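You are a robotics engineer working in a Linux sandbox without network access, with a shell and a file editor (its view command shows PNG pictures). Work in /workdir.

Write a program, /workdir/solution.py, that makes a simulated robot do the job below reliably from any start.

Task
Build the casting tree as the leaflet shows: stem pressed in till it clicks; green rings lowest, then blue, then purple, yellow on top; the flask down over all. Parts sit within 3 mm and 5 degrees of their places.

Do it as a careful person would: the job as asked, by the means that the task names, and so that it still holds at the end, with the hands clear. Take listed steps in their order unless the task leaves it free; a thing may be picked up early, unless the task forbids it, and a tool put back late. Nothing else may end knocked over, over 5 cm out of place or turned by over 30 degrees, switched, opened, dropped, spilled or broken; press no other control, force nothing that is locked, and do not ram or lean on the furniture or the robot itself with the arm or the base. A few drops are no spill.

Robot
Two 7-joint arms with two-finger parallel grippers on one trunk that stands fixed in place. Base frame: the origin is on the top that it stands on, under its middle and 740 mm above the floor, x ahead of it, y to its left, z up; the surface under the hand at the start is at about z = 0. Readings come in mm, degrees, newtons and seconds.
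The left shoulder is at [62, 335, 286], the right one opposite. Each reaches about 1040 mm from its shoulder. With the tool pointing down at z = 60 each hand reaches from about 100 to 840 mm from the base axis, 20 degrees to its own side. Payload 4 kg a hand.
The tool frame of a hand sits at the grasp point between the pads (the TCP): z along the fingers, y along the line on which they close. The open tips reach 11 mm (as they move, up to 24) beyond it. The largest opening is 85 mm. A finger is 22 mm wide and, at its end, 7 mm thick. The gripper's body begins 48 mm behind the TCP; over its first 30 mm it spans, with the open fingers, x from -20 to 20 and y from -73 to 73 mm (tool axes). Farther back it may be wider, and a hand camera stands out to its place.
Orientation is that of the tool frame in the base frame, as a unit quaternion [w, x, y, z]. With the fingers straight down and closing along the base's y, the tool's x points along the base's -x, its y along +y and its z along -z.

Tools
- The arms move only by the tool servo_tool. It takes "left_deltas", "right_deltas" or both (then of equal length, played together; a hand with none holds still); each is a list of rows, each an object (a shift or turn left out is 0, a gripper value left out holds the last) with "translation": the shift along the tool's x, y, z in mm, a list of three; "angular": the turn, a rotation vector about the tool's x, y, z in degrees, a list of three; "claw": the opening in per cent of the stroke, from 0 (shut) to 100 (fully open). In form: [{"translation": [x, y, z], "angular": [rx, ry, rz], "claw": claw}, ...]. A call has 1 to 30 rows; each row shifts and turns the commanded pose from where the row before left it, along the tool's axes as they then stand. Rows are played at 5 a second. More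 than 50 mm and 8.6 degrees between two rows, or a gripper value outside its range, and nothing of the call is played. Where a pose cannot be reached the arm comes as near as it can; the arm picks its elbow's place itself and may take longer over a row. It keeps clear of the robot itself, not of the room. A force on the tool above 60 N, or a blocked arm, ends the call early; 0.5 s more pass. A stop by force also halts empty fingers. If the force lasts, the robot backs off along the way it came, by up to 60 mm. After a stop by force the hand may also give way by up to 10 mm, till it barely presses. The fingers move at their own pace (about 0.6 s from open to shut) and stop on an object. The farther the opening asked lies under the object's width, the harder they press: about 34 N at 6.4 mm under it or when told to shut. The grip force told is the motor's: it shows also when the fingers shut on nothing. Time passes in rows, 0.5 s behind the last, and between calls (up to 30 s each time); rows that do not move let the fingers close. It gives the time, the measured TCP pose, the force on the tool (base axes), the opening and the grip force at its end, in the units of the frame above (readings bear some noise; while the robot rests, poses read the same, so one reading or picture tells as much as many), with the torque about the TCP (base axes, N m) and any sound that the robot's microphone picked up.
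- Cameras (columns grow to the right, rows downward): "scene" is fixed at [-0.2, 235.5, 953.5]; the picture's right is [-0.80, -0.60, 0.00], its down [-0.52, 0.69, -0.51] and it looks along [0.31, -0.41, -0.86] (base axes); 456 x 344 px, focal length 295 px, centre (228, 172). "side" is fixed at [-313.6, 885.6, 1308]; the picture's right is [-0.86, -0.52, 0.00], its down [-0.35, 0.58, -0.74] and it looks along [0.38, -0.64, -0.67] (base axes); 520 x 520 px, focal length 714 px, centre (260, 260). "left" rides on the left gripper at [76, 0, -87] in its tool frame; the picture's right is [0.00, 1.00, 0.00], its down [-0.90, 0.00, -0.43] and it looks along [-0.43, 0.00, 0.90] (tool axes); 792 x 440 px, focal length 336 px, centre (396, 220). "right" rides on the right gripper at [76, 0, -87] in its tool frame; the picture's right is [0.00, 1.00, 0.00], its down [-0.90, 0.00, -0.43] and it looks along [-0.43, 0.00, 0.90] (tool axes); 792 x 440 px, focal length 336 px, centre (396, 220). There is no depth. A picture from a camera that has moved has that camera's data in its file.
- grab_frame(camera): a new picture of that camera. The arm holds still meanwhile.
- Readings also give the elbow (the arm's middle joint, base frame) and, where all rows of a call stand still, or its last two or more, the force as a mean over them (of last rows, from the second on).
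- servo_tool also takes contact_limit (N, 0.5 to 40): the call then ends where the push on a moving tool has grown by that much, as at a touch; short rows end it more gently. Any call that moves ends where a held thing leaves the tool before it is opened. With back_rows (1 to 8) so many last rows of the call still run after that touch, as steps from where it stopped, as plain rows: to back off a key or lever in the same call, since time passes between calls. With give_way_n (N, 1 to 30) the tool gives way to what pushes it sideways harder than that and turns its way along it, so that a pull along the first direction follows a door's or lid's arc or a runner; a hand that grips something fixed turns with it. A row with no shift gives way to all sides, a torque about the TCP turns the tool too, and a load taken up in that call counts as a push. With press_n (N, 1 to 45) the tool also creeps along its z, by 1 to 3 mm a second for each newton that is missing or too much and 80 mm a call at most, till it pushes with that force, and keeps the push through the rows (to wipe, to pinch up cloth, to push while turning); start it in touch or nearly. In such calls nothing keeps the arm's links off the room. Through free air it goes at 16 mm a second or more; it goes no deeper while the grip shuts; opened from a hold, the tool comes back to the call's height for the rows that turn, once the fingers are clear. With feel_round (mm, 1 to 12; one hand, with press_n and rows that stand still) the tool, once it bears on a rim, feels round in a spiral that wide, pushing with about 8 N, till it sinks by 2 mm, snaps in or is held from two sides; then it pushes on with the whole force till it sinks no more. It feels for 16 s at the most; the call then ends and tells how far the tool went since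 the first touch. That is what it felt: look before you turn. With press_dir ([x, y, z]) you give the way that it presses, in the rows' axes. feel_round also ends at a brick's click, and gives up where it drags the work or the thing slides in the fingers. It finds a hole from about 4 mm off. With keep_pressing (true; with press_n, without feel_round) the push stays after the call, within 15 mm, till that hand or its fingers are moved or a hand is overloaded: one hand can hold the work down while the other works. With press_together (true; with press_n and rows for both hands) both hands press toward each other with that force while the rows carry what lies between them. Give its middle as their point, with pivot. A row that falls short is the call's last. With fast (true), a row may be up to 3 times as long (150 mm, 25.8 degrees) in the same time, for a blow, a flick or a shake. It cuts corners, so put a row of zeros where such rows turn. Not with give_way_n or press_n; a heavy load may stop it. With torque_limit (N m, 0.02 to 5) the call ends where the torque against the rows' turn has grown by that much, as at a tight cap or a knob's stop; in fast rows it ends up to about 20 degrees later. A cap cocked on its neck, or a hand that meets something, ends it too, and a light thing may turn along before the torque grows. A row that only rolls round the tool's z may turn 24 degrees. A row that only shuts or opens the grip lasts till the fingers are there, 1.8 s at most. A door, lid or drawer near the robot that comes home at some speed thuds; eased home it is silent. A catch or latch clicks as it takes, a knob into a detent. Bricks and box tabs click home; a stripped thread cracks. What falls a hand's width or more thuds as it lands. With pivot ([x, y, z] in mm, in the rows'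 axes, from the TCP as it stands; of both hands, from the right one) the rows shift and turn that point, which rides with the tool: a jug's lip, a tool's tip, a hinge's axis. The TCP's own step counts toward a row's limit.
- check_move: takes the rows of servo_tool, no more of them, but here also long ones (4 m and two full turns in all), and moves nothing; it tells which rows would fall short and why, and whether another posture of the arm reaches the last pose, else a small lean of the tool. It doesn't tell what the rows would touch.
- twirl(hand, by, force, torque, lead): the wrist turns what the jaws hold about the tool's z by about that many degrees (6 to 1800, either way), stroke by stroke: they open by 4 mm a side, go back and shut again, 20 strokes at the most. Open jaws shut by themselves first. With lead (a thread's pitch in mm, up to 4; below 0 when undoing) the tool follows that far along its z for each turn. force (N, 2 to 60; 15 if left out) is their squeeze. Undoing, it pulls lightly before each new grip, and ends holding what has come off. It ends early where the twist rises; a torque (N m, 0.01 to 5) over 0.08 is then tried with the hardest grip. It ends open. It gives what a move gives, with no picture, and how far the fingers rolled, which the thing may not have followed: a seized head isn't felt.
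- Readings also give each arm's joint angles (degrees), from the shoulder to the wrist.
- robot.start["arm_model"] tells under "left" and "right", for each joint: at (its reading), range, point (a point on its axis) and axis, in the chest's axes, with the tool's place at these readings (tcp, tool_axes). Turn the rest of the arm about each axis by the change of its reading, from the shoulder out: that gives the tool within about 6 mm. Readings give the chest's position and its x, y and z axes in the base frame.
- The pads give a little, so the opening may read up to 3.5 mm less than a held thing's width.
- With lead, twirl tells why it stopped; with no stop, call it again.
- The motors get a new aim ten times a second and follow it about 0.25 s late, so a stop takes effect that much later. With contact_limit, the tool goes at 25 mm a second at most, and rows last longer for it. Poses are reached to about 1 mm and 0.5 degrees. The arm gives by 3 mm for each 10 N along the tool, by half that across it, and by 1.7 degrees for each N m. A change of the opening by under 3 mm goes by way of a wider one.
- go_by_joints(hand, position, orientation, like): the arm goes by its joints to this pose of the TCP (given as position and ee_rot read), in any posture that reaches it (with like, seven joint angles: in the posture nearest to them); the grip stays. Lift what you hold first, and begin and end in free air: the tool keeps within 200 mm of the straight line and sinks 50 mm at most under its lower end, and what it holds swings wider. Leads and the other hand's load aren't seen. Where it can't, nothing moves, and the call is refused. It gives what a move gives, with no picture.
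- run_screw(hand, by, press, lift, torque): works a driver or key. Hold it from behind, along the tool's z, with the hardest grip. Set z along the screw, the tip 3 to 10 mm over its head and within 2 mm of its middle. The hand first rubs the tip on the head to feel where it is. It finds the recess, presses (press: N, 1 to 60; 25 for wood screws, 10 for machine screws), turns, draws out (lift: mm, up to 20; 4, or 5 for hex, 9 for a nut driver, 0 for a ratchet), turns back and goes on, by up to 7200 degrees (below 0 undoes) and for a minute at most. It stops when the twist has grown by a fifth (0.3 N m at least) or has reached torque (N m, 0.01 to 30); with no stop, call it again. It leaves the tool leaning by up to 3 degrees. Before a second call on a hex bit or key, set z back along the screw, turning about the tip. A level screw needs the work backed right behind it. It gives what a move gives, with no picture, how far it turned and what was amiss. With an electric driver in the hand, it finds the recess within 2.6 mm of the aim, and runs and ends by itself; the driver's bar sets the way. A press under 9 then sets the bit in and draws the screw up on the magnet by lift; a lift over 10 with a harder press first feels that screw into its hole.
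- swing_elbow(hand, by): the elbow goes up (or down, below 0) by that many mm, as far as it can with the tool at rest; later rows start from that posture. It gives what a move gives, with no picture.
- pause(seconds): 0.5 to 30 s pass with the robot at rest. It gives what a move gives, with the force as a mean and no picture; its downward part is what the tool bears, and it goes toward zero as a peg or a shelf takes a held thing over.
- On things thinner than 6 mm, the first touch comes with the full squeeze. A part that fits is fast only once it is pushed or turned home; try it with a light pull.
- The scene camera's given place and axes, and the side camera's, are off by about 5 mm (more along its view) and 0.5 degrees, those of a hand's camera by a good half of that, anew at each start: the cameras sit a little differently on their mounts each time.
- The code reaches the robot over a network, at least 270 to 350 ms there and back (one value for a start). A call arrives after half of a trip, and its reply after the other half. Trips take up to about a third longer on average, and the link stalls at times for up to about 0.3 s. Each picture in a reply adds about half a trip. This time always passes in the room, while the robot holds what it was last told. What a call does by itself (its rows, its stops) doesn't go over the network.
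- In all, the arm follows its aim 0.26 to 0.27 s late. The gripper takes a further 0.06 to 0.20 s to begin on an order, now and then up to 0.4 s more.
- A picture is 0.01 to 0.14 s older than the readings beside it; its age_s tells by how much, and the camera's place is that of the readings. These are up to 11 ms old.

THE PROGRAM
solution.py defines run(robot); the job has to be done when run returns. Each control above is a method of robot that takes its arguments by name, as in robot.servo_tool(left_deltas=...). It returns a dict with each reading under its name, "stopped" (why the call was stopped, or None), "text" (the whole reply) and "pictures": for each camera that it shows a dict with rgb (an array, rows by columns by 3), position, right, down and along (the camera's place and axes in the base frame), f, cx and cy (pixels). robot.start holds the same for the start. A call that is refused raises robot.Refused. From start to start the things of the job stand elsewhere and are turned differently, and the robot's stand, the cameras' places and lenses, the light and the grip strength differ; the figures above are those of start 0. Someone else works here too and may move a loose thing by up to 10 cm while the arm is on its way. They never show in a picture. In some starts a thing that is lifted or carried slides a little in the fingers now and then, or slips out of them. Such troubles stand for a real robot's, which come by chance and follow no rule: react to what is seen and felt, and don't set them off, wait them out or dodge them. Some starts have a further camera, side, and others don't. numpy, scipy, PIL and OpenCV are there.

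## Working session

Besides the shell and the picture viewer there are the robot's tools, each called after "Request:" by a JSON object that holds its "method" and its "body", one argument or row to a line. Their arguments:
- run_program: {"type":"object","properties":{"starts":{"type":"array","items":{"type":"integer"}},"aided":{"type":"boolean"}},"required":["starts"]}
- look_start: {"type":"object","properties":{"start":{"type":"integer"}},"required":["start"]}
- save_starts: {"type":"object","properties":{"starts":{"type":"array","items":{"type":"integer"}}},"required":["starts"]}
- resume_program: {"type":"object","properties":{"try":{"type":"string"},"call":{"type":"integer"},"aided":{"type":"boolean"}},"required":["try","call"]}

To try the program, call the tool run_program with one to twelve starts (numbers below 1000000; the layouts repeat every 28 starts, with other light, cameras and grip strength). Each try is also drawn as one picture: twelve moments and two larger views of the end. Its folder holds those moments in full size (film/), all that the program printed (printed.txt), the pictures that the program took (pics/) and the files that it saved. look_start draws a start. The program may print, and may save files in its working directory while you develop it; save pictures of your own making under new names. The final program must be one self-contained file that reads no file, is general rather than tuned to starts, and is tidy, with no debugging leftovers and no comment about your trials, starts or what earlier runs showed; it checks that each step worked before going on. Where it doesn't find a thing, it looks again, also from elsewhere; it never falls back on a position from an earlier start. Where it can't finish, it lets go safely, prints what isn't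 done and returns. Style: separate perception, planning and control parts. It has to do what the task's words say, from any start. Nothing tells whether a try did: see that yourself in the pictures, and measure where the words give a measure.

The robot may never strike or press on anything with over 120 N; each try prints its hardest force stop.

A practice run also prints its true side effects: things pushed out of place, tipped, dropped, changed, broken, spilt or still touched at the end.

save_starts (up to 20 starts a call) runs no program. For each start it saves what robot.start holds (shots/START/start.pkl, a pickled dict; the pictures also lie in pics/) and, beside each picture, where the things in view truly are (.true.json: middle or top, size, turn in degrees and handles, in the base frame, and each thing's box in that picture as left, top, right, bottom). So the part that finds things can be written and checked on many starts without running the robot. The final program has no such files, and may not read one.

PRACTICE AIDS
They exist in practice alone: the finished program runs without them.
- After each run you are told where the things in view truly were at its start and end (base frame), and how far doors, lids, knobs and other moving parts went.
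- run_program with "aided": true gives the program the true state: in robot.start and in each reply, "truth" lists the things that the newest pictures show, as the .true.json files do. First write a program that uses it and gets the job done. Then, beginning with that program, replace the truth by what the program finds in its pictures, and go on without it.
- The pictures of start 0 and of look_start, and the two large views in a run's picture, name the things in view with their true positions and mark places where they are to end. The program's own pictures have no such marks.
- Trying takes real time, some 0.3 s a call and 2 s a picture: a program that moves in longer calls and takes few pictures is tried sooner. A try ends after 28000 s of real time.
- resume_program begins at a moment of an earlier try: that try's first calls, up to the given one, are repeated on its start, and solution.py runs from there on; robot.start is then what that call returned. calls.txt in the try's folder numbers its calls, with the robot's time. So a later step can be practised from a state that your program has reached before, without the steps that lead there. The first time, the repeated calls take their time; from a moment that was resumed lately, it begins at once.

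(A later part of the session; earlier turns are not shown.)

```bash
cd /workdir; wc -l src/*.py; grep -v "  at " runs/014_start0/log.txt | cut -c1-230 | head -120
```

```text
   93 src/1_geometry.py
  156 src/2_models.py
  116 src/3a_camera.py
  121 src/3b_calib.py
  222 src/3c_fit.py
  131 src/3d_bench.py
   65 src/4a_kin.py
  225 src/4b_plan.py
  120 src/5_control.py
  328 src/6_job.py
   63 src/log.py
   22 src/t_survey.py
 1662 total
[  45.4    39] CAL [ 1.9  -4.43 -1.81  0.37 -0.17  0.07] [145.09 129.15 103.94]
[  92.3    88] CAL [ 0.01  0.27 -0.1   0.05 -0.09 -0.06] [141.   126.9  101.19]
[  92.3   115] STOCK missing [] [('base', [349.0, -150.0, -0.0]), ('stem', [412.0, -264.0, 109.0]), ('green', [184.0, 71.0, 35.0]), ('green', [174.0, 30.0, 35.0]), ('green', [154.0, -52.0, 35.0]), ('green', [164.0, -11.0, 35.0]), 
[  92.3   116] CHOOSE stem [ 412. -264.  109.] right cost 2.1 hold [ 0.   0.  17.5] ax[ 0. -0. -1.] yaw90.0 to [ 349. -150.  147.] True
[ 139.4   154]  locate 13 stem ('q0.97', [0.4, -0.3, 0.1], np.float64(0.1), 'TRUE d[ 0.4  0.4 -0.1] yaw-146 tilt0 (mine 0.1)')
[ 145.5   160]  shut 8.7 [-0.1  0.2  0. ]
[ 149.2   169]  held 14 q0.98 gap8.7 d [ 0.1  0.3 -0.2] [ 0.1 -0.   0.2] TRUE d[ 0.4 -0.2  0.3] yaw-146 tilt0 (mine 0.2)
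[ 156.5   184]  held 15 q0.90 gap8.7 d [ 0.2  0.1 -0.2] [-0.  -0.1 -0.1] TRUE d[-0.9 -0.4  0.4] yaw-90 tilt0 (mine 0.4)
[ 156.5   184]  lineup [ 0.06 -0.29 -0.07]
[ 163.8   197]    reply stopped in row 18 (right hand): the force on the tool changed by as much as was asked; the commanded pose now lies on the row's line, as far along as the tool got snap [ 349.9 -150.5  165.4] [0.5 0.2 0.4]
[ 165.2   199]  push left 0.9 off [0.4 0.4 0.9 0.1 0.2 0. ] F [0.5 0.2 0.2] snap
[ 192.7   229]  tree [ 348.9 -150.1  147.6] ax[ 0. -0.  1.] yaw89.8 TRUE d[-0.3 -0.   0.1] yaw-90 tilt0 (mine 0.2)
[ 192.7   233] CHOOSE green [184.  71.  35.] right cost 4.6 hold [ 0.  0. 19.] ax[-0.38 -0.   -0.93] yaw90.0 to [ 369. -171.   93.] True
[ 202.2   243]  locate 19 green ('q0.92', [0.2, 0.1, -0.4], np.float64(1.2), 'TRUE d[ 0.  -0.3  0.6] yaw-97 tilt0 (mine 0.2)')
[ 208.2   249]  shut 22.8 [-0.1  0.1  0.1]
[ 211.7   255]  held 20 q0.86 gap22.8 d [-0.7  0.3  0.8] [0.1 0.7 0.2] TRUE d[-0.5  0.2 -0.6] yaw-97 tilt0 (mine 0.3)
[ 224.6   273]  held 21 q0.82 gap22.8 d [-0.3  0.   0.4] [-0.   0.   0.1] TRUE d[-0.1  0.  -0.6] yaw45 tilt41 (mine 41.3)
[ 224.6   273]  lineup [-0.11  0.07  0.18]
[ 231.1   280]    reply stopped in row 14 (right hand): the force on the tool changed by as much as was asked; the commanded pose now lies on the row's line, as far along as the tool got None [ 373.1 -174.1  113.5] [ 0.6 -0.4 -0.1
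[ 232.4   281]  push left -0.1 off [ 0.4 -0.6 -0.1 -0.2 -0.  -0.2] F [-0.1 -0.3  0.4] snap
[ 240.0   290]  judge 22 green q0.62 True [ 0.2  0.4 -0.2 -0.1 -0.   0.2] TRUE d[ 0.2 -0.4 -0.1] yaw45 tilt46 (mine 46.1)
[ 240.0   293] CHOOSE green [154. -52.  35.] left cost 5.1 hold [ 0.  0. 19.] ax[-0.38 -0.   -0.93] yaw90.0 to [ 369. -130.   93.] True
[ 263.0   310]  locate 23 green ('q0.91', [0.0, 0.0, -0.4], np.float64(1.6), 'TRUE d[-0.2  0.2  0.2] yaw-113 tilt0 (mine 0.1)')
[ 268.9   314]  shut 23.0 [ 0.  -0.4 -0.4]
[ 273.7   321]  held 24 q0.88 gap23.0 d [-0.4 -0.6  0.6] [ 0.2 -0.4  0.3] TRUE d[-0.8  0.5 -0.2] yaw-113 tilt0 (mine 0.6)
[ 284.7   334]  held 25 q0.78 gap23.0 d [-0.3 -0.   0.4] [ 0.   1.3 -0.2] TRUE d[-0.1  0.3 -0.5] yaw135 tilt42 (mine 42.5)
[ 284.7   334]  lineup [ 0.14 -0.07  0.08]
[ 291.1   341]    reply stopped in row 14 (left hand): the force on the tool changed by as much as was asked; the commanded pose now lies on the row's line, as far along as the tool got None [ 373.2 -126.6  110.5] [-0.6  0.4  1. ]
[ 292.5   343]  push left -0.6 off [-0.3 -1.1 -0.6  0.1  0.1  0.4] F [0.3 0.  0.2] 
[ 300.1   352]  judge 26 green q0.64 True [-0.1  0.5 -0.2  0.4  0.3 -0.4] TRUE d[0.1 0.1 0.1] yaw135 tilt46 (mine 46.6)
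[ 300.1   354] CHOOSE green [164. -11.  35.] left cost 4.8 hold [ 0.  0. 17.] ax[-0.38 -0.   -0.93] yaw90.0 to [ 328. -129.   94.] True
[ 310.6   365]  locate 27 green ('q0.89', [0.1, 0.1, -0.5], np.float64(2.1), 'TRUE d[-0.2  0.3  0.3] yaw-101 tilt0 (mine 0.1)')
[ 316.6   371]  shut 22.8 [ 0.2  0.1 -0.4]
[ 320.1   375]  held 28 q0.86 gap22.8 d [-0.2  0.4  0.5] [-0.3 -0.  -0.5] TRUE d[-0.5 -0.1 -0.5] yaw-100 tilt0 (mine 0.3)
[ 327.8   383]  held 29 q0.68 gap22.8 d [-0.6  0.   0.8] [0.1 0.7 0.4] TRUE d[-0.9  0.  -1.7] yaw-135 tilt41 (mine 41.3)
[ 327.8   383]  lineup [ 0.11  0.06 -0.05]
[ 334.1   391]    reply stopped in row 13 (left hand): the force on the tool changed by as much as was asked; the commanded pose now lies on the row's line, as far along as the tool got None [ 325.4 -125.5  109.6] [-1.1  1.6 -0.1]
[ 335.5   393]  push left -1.0 off [-0.5 -0.6 -1.  -0.   0.   0.2] F [ 0.4 -0.9  0.6] 
[ 343.3   401]  judge 30 green q0.64 True [-0.4  0.6 -0.4 -0.7 -0.3 -0.7] TRUE d[-0.3  0.5 -0. ] yaw-135 tilt46 (mine 45.1)
[ 343.3   401] CHOOSE green [174.  30.  35.] left cost 3.1 hold [ 0.  0. 17.] ax[-0.38 -0.   -0.93] yaw90.0 to [ 328. -170.   94.] True
[ 349.2   407]  locate 31 green ('q0.91', [0.3, -0.1, -0.5], np.float64(1.5), 'TRUE d[-0.1 -0.2  0.5] yaw-109 tilt0 (mine 0.3)')
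[ 355.1   411]  shut 22.8 [-0.2 -0.  -0.1]
[ 358.6   416]  held 32 q0.92 gap22.8 d [-0.6  0.4  1. ] [0.2 0.8 0.5] TRUE d[-1.   0.4  0.1] yaw-109 tilt0 (mine 0.5)
[ 367.8   428]  held 33 q0.74 gap22.8 d [-0.3 -0.   0.5] [-0.1  0.6 -0.1] TRUE d[-0.1 -0.1 -1.7] yaw-45 tilt40 (mine 41.3)
[ 367.8   428]  lineup [ 0.29  0.31 -0.  ]
[ 374.5   436]  push left -1.0 off [ 0.7 -0.2 -1.  -0.2  0.1  0. ] F [ 0.1 -2.4  3.4] 
[ 380.8   442]  judge 34 green q0.53 True [ 0.8  0.5 -0.7 -0.6  0.6 -1.4] TRUE d[-0.1 -0.6 -0.3] yaw-44 tilt46 (mine 45.2)
[ 380.8   446] CHOOSE blue [228.  60.  35.] left cost 4.2 hold [ 0.  0. 19.] ax[-0.38 -0.   -0.93] yaw90.0 to [ 349. -121.  120.] True
[ 391.6   455]  locate 35 blue ('q0.89', [0.4, -0.3, -0.2], np.float64(0.7), 'TRUE d[-0.4  0.4 -0.1] yaw-97 tilt0 (mine 0.5)')
[ 397.6   458]  shut 23.0 [0.1 0.2 0. ]
[ 401.1   462]  held 36 q0.96 gap23.0 d [-0.3  0.1  0.9] [-0.3  0.8  0.1] TRUE d[-0.5 -0.1 -0.9] yaw-97 tilt0 (mine 0.1)
[ 410.2   472]  held 37 q0.96 gap23.0 d [-0.1  0.   0.2] [-0.2  0.4  0.1] TRUE d[-0.4 -0.4 -0.5] yaw-180 tilt41 (mine 41.2)
[ 410.2   472]  lineup [0.06 0.16 0.02]
[ 416.6   478]    reply stopped in row 14 (left hand): the force on the tool changed by as much as was asked; the commanded pose now lies on the row's line, as far along as the tool got None [ 349.7 -115.2  138.4] [ 1.  -0.2  0.4]
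[ 418.0   480]  push left -0.7 off [-0.6 -0.4 -0.7 -0.1 -0.1  0.4] F [ 0.3  0.2 -0.1] 
[ 426.1   488]  judge 38 blue q0.83 True [-0.3  0.9 -0.3 -2.  -0.2  0.3] TRUE d[ 0.1  0.4 -1. ] yaw-180 tilt45 (mine 44.0)
[ 426.1   491] CHOOSE blue [199. -63.  35.] left cost 4.9 hold [ 0.  0. 17.] ax[-0.21 -0.   -0.98] yaw90.0 to [ 320. -150.  120.] True
[ 435.3   498]  locate 39 blue ('q0.91', [0.1, -0.3, -0.2], np.float64(1.2), 'TRUE d[-0.5 -0.  -0.3] yaw-113 tilt0 (mine 0.5)')
[ 441.1   501]  shut 23.1 [0.2 0.  0.3]
[ 444.6   507]  held 40 q0.95 gap23.1 d [-0.2 -0.1  0.2] [0.5 0.2 0.4] TRUE d[-0.5 -0.4 -0.2] yaw-113 tilt0 (mine 0.2)
[ 452.9   518]  held 41 q0.83 gap23.1 d [-0.1 -0.   0.3] [ 0.   1.1 -0. ] TRUE d[ 0.   0.3 -1.2] yaw-90 tilt40 (mine 41.3)
[ 452.9   518]  lineup [0.2  0.15 0.05]
[ 459.5   526]  push left -0.9 off [ 0.   0.5 -0.9 -0.2  0.1  0.1] F [-0.2  0.2  3.2] 
[ 467.3   534]  judge 42 blue q0.88 True [-0.4  0.8 -0.6 -1.1 -0.5  0.5] TRUE d[-0.5  0.4 -0.1] yaw-90 tilt45 (mine 44.7)
[ 467.3   537] CHOOSE blue [218.  19.  35.] right cost 5.0 hold [ 0.  0. 19.] ax[-0.38 -0.   -0.93] yaw90.0 to [ 378. -150.  120.] True
[ 488.7   553]  locate 43 blue ('q0.91', [0.2, -0.1, -0.1], np.float64(0.5), 'TRUE d[-0.4 -0.2 -0.1] yaw-109 tilt0 (mine 0.1)')
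[ 494.8   558]  shut 22.6 [-0.  -0.1  0.3]
[ 498.2   564]  held 44 q0.95 gap22.6 d [-0.3  2.4  0.7] [ 5.7  0.  -2.8] TRUE d[ 0.2 -0.4 -0.6] yaw-109 tilt7 (mine 6.3)
[ 508.8   579]  held 45 q0.96 gap22.6 d [ 0.   0.1 -0. ] [0.3 0.1 0.1] TRUE d[-0.5  0.1 -0.8] yaw-91 tilt41 (mine 41.0)
[ 508.8   579]  lineup [-0.05  0.15  0.13]
[ 514.0   583]    reply stopped in row 8 (right hand): the force on the tool changed by as much as was asked; the commanded pose now lies on the row's line, as far along as the tool got None [ 392.  -150.9  142.8] [ 0.2 -0.2  0.4]
[ 515.4   585]  push left 9.6 off [ 1.1 -1.2  9.6 -0.2  0.2 -0.6] F [-0.1  0.2 -0.1] snap
[ 522.3   595]  held 46 q0.95 gap22.6 d [-0.  0.  0.] [0.  0.  0.1] TRUE d[-0.4  0.1 -0.9] yaw-90 tilt41 (mine 41.0)
[ 522.3   595]  lineup [0.01 0.05 0.12]
[ 527.3   599]    reply stopped in row 6 (right hand): the force on the tool changed by as much as was asked; the commanded pose now lies on the row's line, as far along as the tool got None [ 392.8 -150.9  143.2] [ 0.5  0.2 -0.3]
[ 528.7   600]  push left 10.4 off [ 1.3 -1.5 10.4 -0.2 -0.2 -0.2] F [-0.5  0.5  0.1] snap
[ 533.0   608]  held 47 q0.95 gap22.6 d [-0. -0. -0.] [ 0.  -0.  -0.1] TRUE d[ 0.   0.1 -0.6] yaw-90 tilt41 (mine 41.0)
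[ 533.0   608]  lineup [0.14 0.17 0.1 ]
[ 538.0   613]    reply stopped in row 7 (right hand): the force on the tool changed by as much as was asked; the commanded pose now lies on the row's line, as far along as the tool got None [ 391.6 -151.3  142.8] [0.4 0.3 0.8]
[ 539.4   616]  push left 9.2 off [ 0.9 -2.   9.2 -0.5 -0.1 -0.2] F [-1.7 -0.5  1. ] snap
[ 543.7   622]  held 48 q0.96 gap22.6 d [-0.1  0.   0.1] [0.  0.2 0. ] TRUE d[ 0.1  0.2 -0.4] yaw-90 tilt41 (mine 41.1)
[ 543.7   622]  lineup [0.12 0.23 0.12]
[ 548.6   628]    reply stopped in row 6 (right hand): the force on the tool changed by as much as was asked; the commanded pose now lies on the row's line, as far along as the tool got None [ 394.1 -150.4  143. ] [-0.2 -0.8  0.9]
[ 549.9   630]  push left 11.0 off [ 1.7 -1.3 11.  -0.2 -0.2 -0.2] F [-0.1 -0.   0.4] snap
[ 554.2   637]  held 49 q0.96 gap22.6 d [ 0.  -0.  -0.1] [-0.   0.1 -0. ] TRUE d[-0.4 -0.  -1.2] yaw-90 tilt41 (mine 41.2)
[ 554.2   637]  lineup [-0.08 -0.04  0.1 ]
[ 559.2   642]    reply stopped in row 6 (right hand): the force on the tool changed by as much as was asked; the commanded pose now lies on the row's line, as far along as the tool got None [ 393.2 -149.6  143.4] [-0.2  0.3 -0.2]
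[ 560.6   644]  push left 10.9 off [ 1.6 -1.8 10.9 -0.2 -0.2 -0.2] F [-0.1 -0.   0.1] snap
[ 564.9   651]  held 50 q0.95 gap22.6 d [-0. -0.  0.] [ 0.  0. -0.] TRUE d[-0.4  0.1 -1.2] yaw-90 tilt41 (mine 41.1)
[ 564.9   651]  lineup [0.14 0.04 0.09]
[ 569.7   657]    reply stopped in row 6 (right hand): the force on the tool changed by as much as was asked; the commanded pose now lies on the row's line, as far along as the tool got None [ 392.5 -151.7  142.7] [-0.8  0.5  0.1]
[ 571.0   659]  push left 9.8 off [ 1.8 -1.7  9.8 -0.2 -0.2 -0.2] F [-0.4  0.5  0.3] snap
[ 572.3   661] TROUBLE the blue ring does not go into its socket
[ 577.3   669]  held 51 q0.93 gap22.6 d [-0.  0.  0.] [0.  0.2 0. ] TRUE d[-0.4  0.1 -0.7] yaw-90 tilt41 (mine 41.3)
[ 577.3   676] TROUBLE there is no place for the blue part as it is held
[ 589.1   692]  held 52 q0.92 gap22.6 d [-0. -0. -0.] [ 0.  -0.1 -0. ] TRUE d[-0.6  0.  -0.8] yaw-90 tilt41 (mine 41.2)
[ 589.1   697] TROUBLE there is no place for the blue part as it is held
[ 600.1   711]  held 53 q0.95 gap22.6 d [ 0.  0. -0.] [ 0.  -0.1  0.1] TRUE d[ 0.4 -0.3 -0.9] yaw-90 tilt41 (mine 41.1)
[ 600.1   717] TROUBLE there is no place for the blue part as it is held
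[ 611.7   733]  held 54 q0.94 gap22.6 d [-0.1  0.   0. ] [-0.   0.1 -0.1] TRUE d[ 0.2 -0.2 -0.9] yaw-90 tilt41 (mine 41.3)
[ 611.7   738] TROUBLE there is no place for the blue part as it is held
[ 622.6   752]  held 55 q0.95 gap22.6 d [ 0.1 -0.  -0.1] [ 0.1 -0.2 -0.1] TRUE d[ 0.   0.4 -1. ] yaw-90 tilt41 (mine 41.1)
[ 622.6   758] TROUBLE there is no place for the blue part as it is held
[ 633.7   773]  held 56 q0.95 gap22.6 d [ 0.1 -0.  -0.1] [-0.1 -0.2  0.1] TRUE d[ 0.3 -0.1 -1.1] yaw-90 tilt41 (mine 40.9)
[ 633.7   779] TROUBLE there is no place for the blue part as it is held
[ 645.4   797]  held 57 q0.89 gap22.6 d [ 0.1  0.  -0.1] [ 0.2 -0.3  0.2] TRUE d[ 0.1 -0.5 -0.4] yaw-90 tilt41 (mine 40.7)
[ 645.4   804] TROUBLE there is no place for the blue part as it is held
[ 657.4   822]  held 58 q0.88 gap22.6 d [-0.2  0.   0.3] [0.2 0.1 0.4] TRUE d[-0.3 -0.1 -0.6] yaw-90 tilt41 (mine 40.9)
[ 657.4   828] TROUBLE there is no place for the blue part as it is held
[ 669.1   845]  held 59 q0.92 gap22.6 d [-0.2 -0.   0.3] [-0.   0.5 -0.1] TRUE d[-0.4 -0.2 -1.1] yaw-90 tilt41 (mine 41.4)
[ 669.1   852] TROUBLE there is no place for the blue part as it is held
[ 681.3   870]  held 60 q0.88 gap22.6 d [-0.1 -0.   0.2] [-0.1  0.2 -0.4] TRUE d[ 0.4  0.5 -0.9] yaw-90 tilt41 (mine 41.5)
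[ 681.3   876] TROUBLE there is no place for the blue part as it is held
[ 692.9   893]  held 61 q0.88 gap22.6 d [ 0.2  0.  -0.3] [-0.1 -0.2 -0.4] TRUE d[-0.   0.3 -1. ] yaw-90 tilt41 (mine 41.3)
[ 692.9   898] TROUBLE there is no place for the blue part as it is held
[ 702.6   912]  held 62 q0.88 gap22.6 d [ 0.  0. -0.] [ 0.1 -0.2  0.2] TRUE d[-0.  -0.2 -1.2] yaw-90 tilt41 (mine 41.1)
[ 702.6   917] TROUBLE there is no place for the blue part as it is held
[ 712.3   932]  held 63 q0.88 gap22.6 d [-0.1  0.   0.1] [-0.   0.5 -0.3] TRUE d[ 0.4  0.5 -1.1] yaw-90 tilt40 (mine 40.8)
[ 712.3   936] TROUBLE there is no place for the blue part as it is held
[ 722.2   950]  held 64 q0.87 gap22.6 d [ 0.3 -0.  -0.4] [-0.1 -0.3 -0. ] TRUE d[ 0.2  0.4 -0.4] yaw-91 tilt39 (mine 39.2)
```

```bash
cd /workdir && ls && wc -l src/* && cat mk.sh && cat src/1_geometry.py src/2_models.py
```

```text
__pycache__
dev
mk.sh
pics
runs
shots
solution.py
src
start0
tools_list.py
v
   93 src/1_geometry.py
  156 src/2_models.py
  116 src/3a_camera.py
  121 src/3b_calib.py
  222 src/3c_fit.py
  131 src/3d_bench.py
   65 src/4a_kin.py
  225 src/4b_plan.py
  120 src/5_control.py
  328 src/6_job.py
   63 src/log.py
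   22 src/t_survey.py
 1662 total
#!/bin/bash
cd /workdir; cat src/[0-9]*.py > solution.py; [ "$1" = final ] || cat src/log.py >> solution.py; python3 -m py_compile solution.py && wc -l solution.py
"""Builds the casting tree: stem, green, blue and purple rings, the yellow ring, then the flask.

Units are millimetres, degrees and newtons. The parts of this file: geometry, models of the things
and of the hand, perception, planning, control, and the job that uses them.
"""
import itertools
from collections import namedtuple
from functools import cached_property

import cv2
import numpy as np
from scipy import ndimage
from scipy.spatial import cKDTree
from scipy.spatial.transform import Rotation


# ======================================================================================
# Geometry
# ======================================================================================

EAST, NORTH, UP = np.eye(3)


def unit(v):
    v = np.asarray(v, float)
    return v / np.linalg.norm(v, axis=-1, keepdims=True)


def turn(vector):
    """Rotation matrix (or matrices) of a rotation vector in degrees."""
    return Rotation.from_rotvec(np.radians(vector)).as_matrix()


def turn_vector(matrix):
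    return np.degrees(Rotation.from_matrix(matrix).as_rotvec())


def angle_between(a, b):
    return float(np.degrees(np.arccos(np.clip(unit(a) @ unit(b), -1, 1))))


def heading(direction):
    return float(np.degrees(np.arctan2(direction[1], direction[0])))


class Pose:
    """A rigid placement; calling it maps points from its own frame to the outer one."""

    def __init__(self, p=(0, 0, 0), R=np.eye(3)):
        self.p, self.R = np.array(p, float), np.array(R, float)

    def __call__(self, points):
        return np.asarray(points) @ self.R.T + self.p

    def __matmul__(self, other):
        return Pose(self(other.p), self.R @ other.R)

    @property
    def axis(self):
        return self.R[:, 2]

    def inverse(self):
        return Pose(-self.p @ self.R, self.R.T)

    def shifted(self, step):
        """Moved by a step in the outer frame."""
        return Pose(self.p + step, self.R)

    def nudged(self, change):
        """Moved and turned by six numbers in its own frame."""
        return self @ Pose(change[:3], turn(change[3:]))

    def offset_to(self, other):
        """The six numbers that nudge this pose onto the other."""
        return np.r_[(other.p - self.p) @ self.R, turn_vector(self.R.T @ other.R)]

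    def apart(self, other):
        offset = self.offset_to(other)
        return np.linalg.norm(offset[:3]), np.linalg.norm(offset[3:])

    def toward(self, other, share):
        return self.nudged(self.offset_to(other) * share)


def spun(yaw, p=(0, 0, 0)):
    return Pose(p, turn(UP * yaw))


def pointing_down(p, yaw, lean=0.0):
    """A tool pose with the fingers down; a positive lean makes the camera look more steeply."""
    return Pose(p, turn(UP * yaw) @ np.diag([-1.0, 1.0, -1.0]) @ turn(NORTH * lean))


# ======================================================================================
# Models of the things and of the hand
# ======================================================================================

class Shape:
    """A union of convex pieces, each spanned by two cross-sections of equally many points."""

    def __init__(self, pieces, spacing=1.6):
        self.pieces = pieces
        self.corners = np.concatenate(pieces)
        skin = []
        for piece in pieces:
            a, b = np.split(piece, 2)
            steps = int(np.linalg.norm(b - a, axis=1).max() / spacing) + 2
            skin.append(np.linspace(a, b, steps).reshape(-1, 3))
        skin = np.concatenate(skin)
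        self.skin = skin[np.unique(np.round(skin / spacing), axis=0, return_index=True)[1]]
        self.middle = self.skin.mean(0)
        self.radius = np.linalg.norm(self.skin - self.middle, axis=1).max()


def circle(radius, z, count=32):
    angles = np.arange(count) * 2 * np.pi / count
    return np.c_[radius * np.cos(angles), radius * np.sin(angles), np.full(count, z)]


def cone(z0, r0, z1, r1, count=32):
    return np.r_[circle(r0, z0, count), circle(r1, z1, count)]


def box(xs, ys, zs):
    return np.array([[x, y, z] for z in zs for x in xs for y in ys], float)


# A ring's frame: origin in the middle of the band, the peg along -z, the finger hole along y.
RING_BORE = 9.5
PEG_TIP = 31.0
RACK_TOP = 15.0
RACKED_HEIGHT = 35.0
LYING = {"green": (85.5, 4.3), "blue": (90.0, 3.4), "purple": (88.0, 3.0), "yellow": (83.4, 5.5)}  # tilt, height


def ring_shape(thick, wide, bevel, swell=(1, 1), head=None):
    """thick and wide give the band at the peg and at the top; swell says how late it grows."""
    angles = np.linspace(0, 2 * np.pi, 33)
    height = (1 + np.cos(angles)) / 2
    outer = RING_BORE + thick[0] + (thick[1] - thick[0]) * height ** swell[0]
    half = (wide[0] + (wide[1] - wide[0]) * height ** swell[1]) / 2
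    inner = np.full_like(outer, RING_BORE)
    r = np.stack([inner, inner + bevel, outer - bevel, outer] * 2, 1)
    y = np.stack([half - bevel, half, half, half - bevel], 1)
    y = np.c_[y, -y]
    sections = np.stack([r * np.sin(angles)[:, None], y, r * np.cos(angles)[:, None]], -1)
    pieces = [np.r_[a, b] for a, b in zip(sections, sections[1:])]
    pieces.append(cone(-PEG_TIP, 1.9, 0.3 - outer[16], 1.9, 16))
    if head:
        pieces.append(cone(outer[0] - 0.5, head[0], head[2], head[1], 16))
    return Shape(pieces)


# The stem's frame: origin in the middle of the grip on its top tube, x along a side of its foot.
STEM_FOOT = -109.5
STEM_TOP = 6.4
SOCKET_LEAN = 41.0
SOCKET_DEPTH = 11.0
TIERS = {"green": (-69.2, 45), "blue": (-42.3, 0), "purple": (-15.3, 45)}


def socket_mouths(colour):
    """Poses of the mouths for one colour in the stem's frame: z out of the hole, x level."""
    if colour == "yellow":
        return [Pose(UP * STEM_TOP)]
    height, first = TIERS[colour]
    mouth = Pose([0, -15.85, height], turn(EAST * SOCKET_LEAN))
    return [spun(first + yaw) @ mouth for yaw in (0, 90, 180, 270)]


def stem_shape():
    profile = [(-93.4, 11.7), (-85.3, 6.45), (-12.0, 6.45), (-6.2, 4.9)]
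    pieces = [cone(*a, *b) for a, b in zip(profile, profile[1:])]
    pieces += [cone(-6.2, 4.54, STEM_TOP, 4.54), box((-4.9, 4.9), (-4.9, 4.9), (STEM_FOOT, -93.4))]
    pieces += [mouth(cone(-17, 4.5, 0, 4.5, 24)) for tier in TIERS for mouth in socket_mouths(tier)]
    return Shape(pieces, 2.4)


# The base's frame: origin on the table under its middle, the two tabs along y.
BASE_FLOOR, BASE_LIP, BASE_RADIUS = 34.0, 46.0, 58.0
STEM_SEAT = 38.0 - STEM_FOOT
STEM_HOLE_DEPTH = 16.0

# The flask's frame: origin in the middle of its upper rim.
FLASK_RADIUS, FLASK_HEIGHT = 50.5, 152.0

RINGS = ("green", "blue", "purple", "yellow")
ORDER = ("stem", *RINGS, "flask")
COUNTS = {"base": 1, "stem": 1, "green": 4, "blue": 4, "purple": 4, "yellow": 1, "flask": 1}
SHAPES = {
    "green": ring_shape((1.69, 4.76), (4.71, 10.72), 0.85, (4.28, 3.98)),
    "blue": ring_shape((1.9, 1.75), (6.8, 6.9), 0.53),
    "purple": ring_shape((1.5, 1.65), (3.6, 3.6), 0.25, head=(2.53, 3.43, 13.6)),
    "yellow": ring_shape((1.7, 4.7), (4.7, 14.0), 0.85, (4.2, 4.0)),
    "stem": stem_shape(),
    "base": Shape([cone(26.5, BASE_RADIUS, BASE_LIP, BASE_RADIUS, 96), cone(0, 50, 26.5, 50, 96),
                   cone(BASE_FLOOR, 51.6, BASE_LIP, 54, 96), cone(BASE_FLOOR, 51, BASE_FLOOR, 21, 96),
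                   cone(BASE_FLOOR, 21, 54, 12.3)]
                  + [box((-12, 12), (y, y + 4), (0, 4)) for y in (-68, -64, -60, -56, 52, 56, 60, 64)], 3),
    "flask": Shape([cone(-FLASK_HEIGHT, FLASK_RADIUS, 0, FLASK_RADIUS, 96)], 3),
}

# The hand, in the tool frame.
CAMERA_MOUNT = Pose([76, 0, -87], np.c_[NORTH, unit([-0.9032, 0, -0.4292]), unit([-0.4292, 0, 0.9032])])
STROKE = 85.0
PAD_HALF_WIDTH = 11.0


def fingertip(gap):
    """How far the fingers reach beyond the tool's origin at this opening."""
    return 24.3 - 13.0 * ((gap / 2 - 4) / 38.7) ** 2


def pad_shape(gap):
    """The two pads with their rounded corners."""
    tip, arc = fingertip(gap), np.radians(np.linspace(0, 90, 5))
    face = [(side * (5.94 + 5.06 * np.cos(a)), tip - 5.06 + 5.06 * np.sin(a)) for side in (1, -1) for a in arc]
    face += [(PAD_HALF_WIDTH, tip - 37.5), (-PAD_HALF_WIDTH, tip - 37.5)]
    return Shape([np.array([[x, side * y, z] for y in (gap / 2, gap / 2 + 6.44) for x, z in face])
                  for side in (1, -1)], 20)


def finger_blocks(gap):
    """Convex blocks that enclose the fingers, for masking them in pictures."""
    half, tip = gap / 2, fingertip(gap)
    finger = [box((-11, 11), (half, half + 7), (tip - 38, tip)),
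              box((-9, 9), (half, half + 14), (tip - 44, tip - 5)),
              np.r_[box((-18, 18), (half + 1, half + 32), (tip - 56, tip - 41)),
                    box((-19, 19), (half / 3, 75), (-66, -64))]]
    return finger + [block * [1, -1, 1] for block in finger]


def hand_balls(gap):
    """Balls (x, y, z, radius) that enclose the hand; all but the pads' include a margin."""
    half, tip = gap / 2, fingertip(gap)
    finger = [(x, half + 3.3, tip - back, 3.6) for x in (-7.4, 0, 7.4) for back in (3.6, 10, 17, 24, 32)]
    finger += [(x, half + 8, tip - back, 5.5) for x in (-4, 4) for back in (11, 20, 29, 37)]
    finger += [(x, half + out, tip - 48, 10) for x in (-6, 6) for out in (10, 22)]
    for share in (0.3, 0.65, 1.0):
        z = tip - 48 - share * (38 + gap / 12)
        finger += [(x, half + 22 + share * (29 - 0.66 * half), z, 13) for x in (-7, 7)]
        finger += [(x, half + 10 + share * (2 - half), z, 12) for x in (-10, 10)]
    body = [(0, y, -78, 24) for y in (-26, 0, 26)] + [(0, 0, z, 44) for z in (-125, -160, -200, -240, -280)]
    body += [(x, y, -108, 14) for x, y, _ in circle(28, 0, 8)]
    body += [(-45, y, z, 17) for y in (-9, 9) for z in (-91, -112)]
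    body += [(81, 0, -99, 25), (55, 0, -116, 14)] + [(62, y, -153, 26) for y in (-28, 0, 28)]
    return np.array(finger + [(x, -y, z, r) for x, y, z, r in finger] + body, float)
```

```bash
cd /workdir && cat src/3a_camera.py src/3b_calib.py
```

```text
# ======================================================================================
# Perception: cameras and colours
# ======================================================================================

BENCH = np.array([[-50.0, -580.0], [690.0, 440.0]])
WOOD = np.array([170.0, 147.0, 117.0])

# Each colour is a set of conditions on u = log(red / green), v = log(blue / green) and the brightness.
TINTS = {
    "green": lambda u, v, light: [ramp(-0.6 * v - u, 0.05, 0.14), ramp(v, -0.07, -0.17), ramp(u, 0.11, 0.05)],
    "blue": lambda u, v, light: [ramp(v - u, 0.1, 0.55), ramp(u, 0, -0.2)],
    "purple": lambda u, v, light: [ramp(u + v, 0.1, 0.5), ramp(v, -0.05, 0.15), ramp(u, 0.03, 0.15)],
    "yellow": lambda u, v, light: [ramp(u + v, -0.2, -0.45), ramp(u, 0.02, 0.08), ramp(u, 0.6, 0.4)],
    "stem": lambda u, v, light: [ramp(u + 0.3 * v, 0.25, 0.6), ramp(v - 0.3 * u, 0.05, -0.1)],
    "base": lambda u, v, light: [ramp(light, 105, 80), ramp(v, -0.2, -0.1), ramp(np.abs(u), 0.35, 0.2)],
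    "wood": lambda u, v, light: [ramp(np.abs(u + 0.58 * v), 0.07, 0.03), ramp(np.abs(v + 0.25), 0.14, 0.1),
                                 ramp(light, 40, 60)],
    "flask": lambda u, v, light: [ramp(np.log(light / cv2.morphologyEx(light, cv2.MORPH_OPEN, np.ones((7, 7)))),
                                       0.03, 0.25), ramp(v, -0.3, -0.18)],
}


def sample(image, pixels, outside=0.0):
    """The image's values at pixels of any shape."""
    flat = np.asarray(pixels, np.float32).reshape(-1, 2)
    padded = np.resize(flat, (len(flat) // 1000 + 1, 1000, 2))
    values = cv2.remap(image, padded, None, cv2.INTER_LINEAR, borderValue=(outside,) * 3)
    return values.reshape(-1, *image.shape[2:])[:len(flat)].reshape(pixels.shape[:-1] + image.shape[2:])


def ramp(values, low, high):
    return np.clip((values - low) / (high - low), 0, 1)


def paint(canvas, outlines, value=1):
    """Fills the convex hull of each set of pixels."""
    for pixels in outlines:
        hull = cv2.convexHull(np.round(np.clip(pixels, -9999, 9999) * 16).astype(np.int32))
        cv2.fillConvexPoly(canvas, hull, value, shift=4)
    return canvas


class Camera:
    """A hand's camera, with what has been learnt about its mount and its colours."""

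    def __init__(self):
        self.mount = CAMERA_MOUNT
        self.wood = WOOD
        self.offsets = []

    def view(self, picture, tool_position, gap):
        axes = Rotation.from_matrix(np.c_[picture["right"], picture["down"], picture["along"]]).as_matrix()
        tool = Pose(picture["position"], axes) @ CAMERA_MOUNT.inverse()
        self.offsets.append(tool.p - tool_position)
        tool.p = (tool.p - np.mean(self.offsets, 0) + tool_position) / 2
        return View(self, picture["rgb"], picture["f"], (picture["cx"], picture["cy"]), tool, gap)


class View:
    """One picture, with the pose of the tool that took it."""

    def __init__(self, camera, rgb, focal, centre, tool, gap):
        self.camera, self.rgb, self.tool, self.gap = camera, np.asarray(rgb), tool, gap
        self.focal, self.centre = focal, np.array(centre) - 0.5
        self.maps = {}

    @property
    def pose(self):
        return self.tool @ self.camera.mount

    def project(self, points):
        local = self.pose.inverse()(points)
        return local[..., :2] / local[..., 2:].clip(1) * self.focal + self.centre

    def rays(self, pixels):
        flat = (np.asarray(pixels) - self.centre) / self.focal
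        return unit(np.concatenate([flat, np.ones_like(flat[..., :1])], -1)) @ self.pose.R.T

    def at_height(self, pixels, z):
        rays = self.rays(pixels)
        return self.pose.p + rays * (z - self.pose.p[2]) / np.minimum(rays[..., 2:], -1e-3)

    def distance(self, point):
        return float(np.linalg.norm(point - self.pose.p))

    def blank(self):
        return np.zeros(self.rgb.shape[:2], np.uint8)

    @cached_property
    def image(self):
        return self.rgb.astype(np.float32)

    @cached_property
    def darkness(self):
        return -np.log(self.image.mean(2) + 15) / 0.7

    @cached_property
    def unhidden(self):
        """1 where the picture shows something other than the hand's own fingers."""
        fingers = paint(self.blank(), [self.project(self.tool(block)) for block in finger_blocks(self.gap)])
        return 1 - cv2.dilate(fingers, np.ones((3, 3))).astype(np.float32)

    def shows(self, points):
        """Which points are in the picture and clear of the fingers; those between the pads always are."""
        held = np.abs(self.tool.inverse()(points)) < [40, self.gap / 2 - 0.5, 30]
        return (sample(self.unhidden, self.project(points)) > 0.99) | held.all(-1)

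    def tint(self, kind):
        """How much each pixel has the colour of this kind of thing, from 0 to 1."""
        if kind not in self.maps:
            light = cv2.GaussianBlur(self.image, (0, 0), 0.6) * (WOOD / self.camera.wood) + 4
            r, g, b = np.log(light).transpose(2, 0, 1)
            self.maps[kind] = np.minimum.reduce(TINTS[kind](r - g, b - g, light.mean(2))).astype(np.float32)
        return self.maps[kind]


# ======================================================================================
# Perception: outlines, and the calibration of a camera
# ======================================================================================

def outline(shape, pose, view, spacing=1.5):
    """Points on the shape's outline (in its own frame), with their outward directions in the picture."""
    pixels = view.project(pose(shape.corners))
    low = pixels.min(0).clip(-50, 900) - 4
    pixels = pixels - low
    size = (pixels.max(0).clip(4, 1000) + 4).astype(int) * 3
    ends = np.cumsum([len(piece) for piece in shape.pieces])
    parts = np.split(pixels, ends[:-1])
    filled = paint(np.zeros(size[::-1], np.uint8), [3 * part for part in parts])
    hulls = [cv2.convexHull(part.astype(np.float32), returnPoints=False)[:, 0] + end - len(part)
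             for part, end in zip(parts, ends)]
    a, b = np.concatenate(hulls), np.concatenate([np.roll(hull, -1) for hull in hulls])
    along = pixels[b] - pixels[a]
    lengths = np.linalg.norm(along, axis=1).clip(1e-6)
    run = np.r_[0, np.cumsum(lengths)]
    marks = np.arange(spacing / 2, run[-1], spacing)
    side = np.searchsorted(run, marks) - 1
    share = ((marks - run[side]) / lengths[side])[:, None]
    normals = along[side, ::-1] * [1, -1] / lengths[side, None]
    points = shape.corners[a[side]] * (1 - share) + shape.corners[b[side]] * share
    beyond = (view.project(pose(points)) - low)[:, None] + normals[:, None] * np.array([[0.6], [1.5], [2.5]])
    outer = sample(filled, np.round(3 * beyond)).max(1) == 0
    return points[outer], normals[outer]


def find_edges(view, tint, pixels, normals, reach):
    """Where the tint falls off along each normal, to a fraction of a pixel; and which are clear."""
    steps = np.arange(-reach - 2, reach + 2.01, 0.5)
    profile = sample(tint, pixels[:, None] + normals[:, None] * steps[:, None])
    fall = np.lib.stride_tricks.sliding_window_view(profile, 9, axis=1) @ np.sign(4 - np.arange(9)) / 4
    best = np.argmax(fall - 0.15 * np.abs(steps[4:-4]) / reach, 1)
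    offsets = steps[4:-4][best]
    for _ in range(2):
        across = offsets[:, None] + np.arange(-1.75, 1.76, 0.25)
        colours = sample(view.image, pixels[:, None] + normals[:, None] * across[..., None])
        colours -= colours[:, -1:].copy()
        contrast = np.linalg.norm(colours[:, 0], axis=1)
        inner = np.einsum("ijk,ik->ij", colours, colours[:, 0]) / contrast.clip(1)[:, None] ** 2
        offsets = offsets + np.clip((inner[:, 1:-1].sum(1) + 0.5) * 0.25 - 1.75, -1, 1)
    clear = (fall[np.arange(len(best)), best] > 0.35) & (contrast > 10)
    return pixels + normals * offsets[:, None], clear


def settle(errors, change, slack, softness, trusted=True):
    """One round of robust least squares. Slack is the plausible size of each unknown."""
    error = errors(change)
    J = np.array([errors(change + step) - error for step in 0.01 * np.eye(len(change))]).T / 0.01
    for _ in range(6):
        weights = trusted / (1 + (error / softness) ** 2)
        information = (J.T * weights) @ J + np.diag(slack ** -2.0)
        step = -np.linalg.solve(information, J.T @ (weights * error) + change / slack ** 2)
        change, error = change + step, error + J @ step
    return change, error, np.sqrt(np.diag(np.linalg.inv(information)))


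def match_views(views):
    """Pairs of pixels that show the same spot in two views, as (view, pixels, view, pixels)."""
    sift, features, pairs = cv2.SIFT_create(1500, contrastThreshold=0.015, enable_precise_upscale=True), [], []
    for view in views:
        mask = cv2.erode(view.unhidden, np.ones((15, 15))).astype(np.uint8)
        spots, marks = sift.detectAndCompute(cv2.cvtColor(view.rgb, cv2.COLOR_RGB2GRAY), mask)
        if len(spots) > 20:
            features.append((view, np.array([spot.pt for spot in spots]), marks))
    for (a, spots_a, marks_a), (b, spots_b, marks_b) in itertools.combinations(features, 2):
        good = [m for m, other in cv2.BFMatcher().knnMatch(marks_a, marks_b, k=2) if m.distance < 0.72 * other.distance]
        if len(good) > 5:
            pair = a, spots_a[[m.queryIdx for m in good]], b, spots_b[[m.trainIdx for m in good]]
            miss, points, sine = cross_rays(*pair)
            keep = (np.abs(miss) < 7) & (sine > 0.08) & (np.abs(points[:, 2] - 130) < 155)
            if keep.sum() > 5:
                pairs.append((a, pair[1][keep], b, pair[3][keep]))
    return pairs


def cross_rays(a, pixels_a, b, pixels_b):
    """By how many pixels the rays miss each other, where they come nearest, and the sine between them."""
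    rays_a, rays_b, base = a.rays(pixels_a), b.rays(pixels_b), b.pose.p - a.pose.p
    normals = np.cross(rays_a, rays_b)
    sine = np.linalg.norm(normals, axis=-1).clip(1e-6)
    reach = (np.cross(base, rays_b) * normals).sum(-1) / sine ** 2
    points = a.pose.p + rays_a * reach[..., None]
    distance = np.hypot(reach, np.linalg.norm(points - b.pose.p, axis=-1))
    return normals @ base / sine * a.focal / distance, points, sine


def pad_edges(view, reach):
    """Points of the open pads (base frame), their normals in the picture, and where they are seen."""
    points, normals = outline(pad_shape(view.gap), view.tool, view)
    keep = ((np.abs(points[:, 1]) < view.gap / 2 + 1) & (points[:, 2] > -22)) | (points[:, 2] > 3)
    points, normals = view.tool(points[keep]), normals[keep]
    found, clear = find_edges(view, view.darkness, view.project(points), normals, reach)
    return view, points[clear], normals[clear], found[clear]


def calibrate(views):
    """Learns a camera's mount from how its views fit together and show the pads, and the bench's colour."""
    camera, pairs, change = views[0].camera, match_views(views), np.zeros(6)

    def errors(change):
        camera.mount = CAMERA_MOUNT.nudged(change)
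        misses = [cross_rays(*pair)[0] * min(1, (25 / len(pair[1])) ** 0.5) * 1.5 for pair in pairs]
        edges = [((view.project(points) - found) * normals).sum(1) * 0.5 for view, points, normals, found in pads]
        return np.concatenate(misses + edges + [np.zeros(1)])

    for reach, softness in ((0, 2.0), (0, 0.6), (12, 0.8), (6, 0.6), (3, 0.4), (1.5, 0.4)):
        pads = [pad_edges(view, reach) for view in views if reach]
        change = settle(errors, change, np.array([6, 6, 6, 0.6, 0.6, 0.6]), softness)[0]
        camera.mount = CAMERA_MOUNT.nudged(change)
    grid = np.stack(np.meshgrid(np.arange(60, 520, 8), np.arange(-450, 250, 8), 0.0), -1).reshape(-1, 3)
    colours = np.concatenate([sample(view.image, view.project(grid[view.shows(grid)])) for view in views])
    warm = (colours[:, 0] > 1.25 * colours[:, 2]) & (colours[:, 0] > 40) & (colours[:, 0] < 250)
    camera.wood = np.median(colours[warm], 0)
    for view in views:
        view.maps.clear()
        vars(view).pop("unhidden", None)
```

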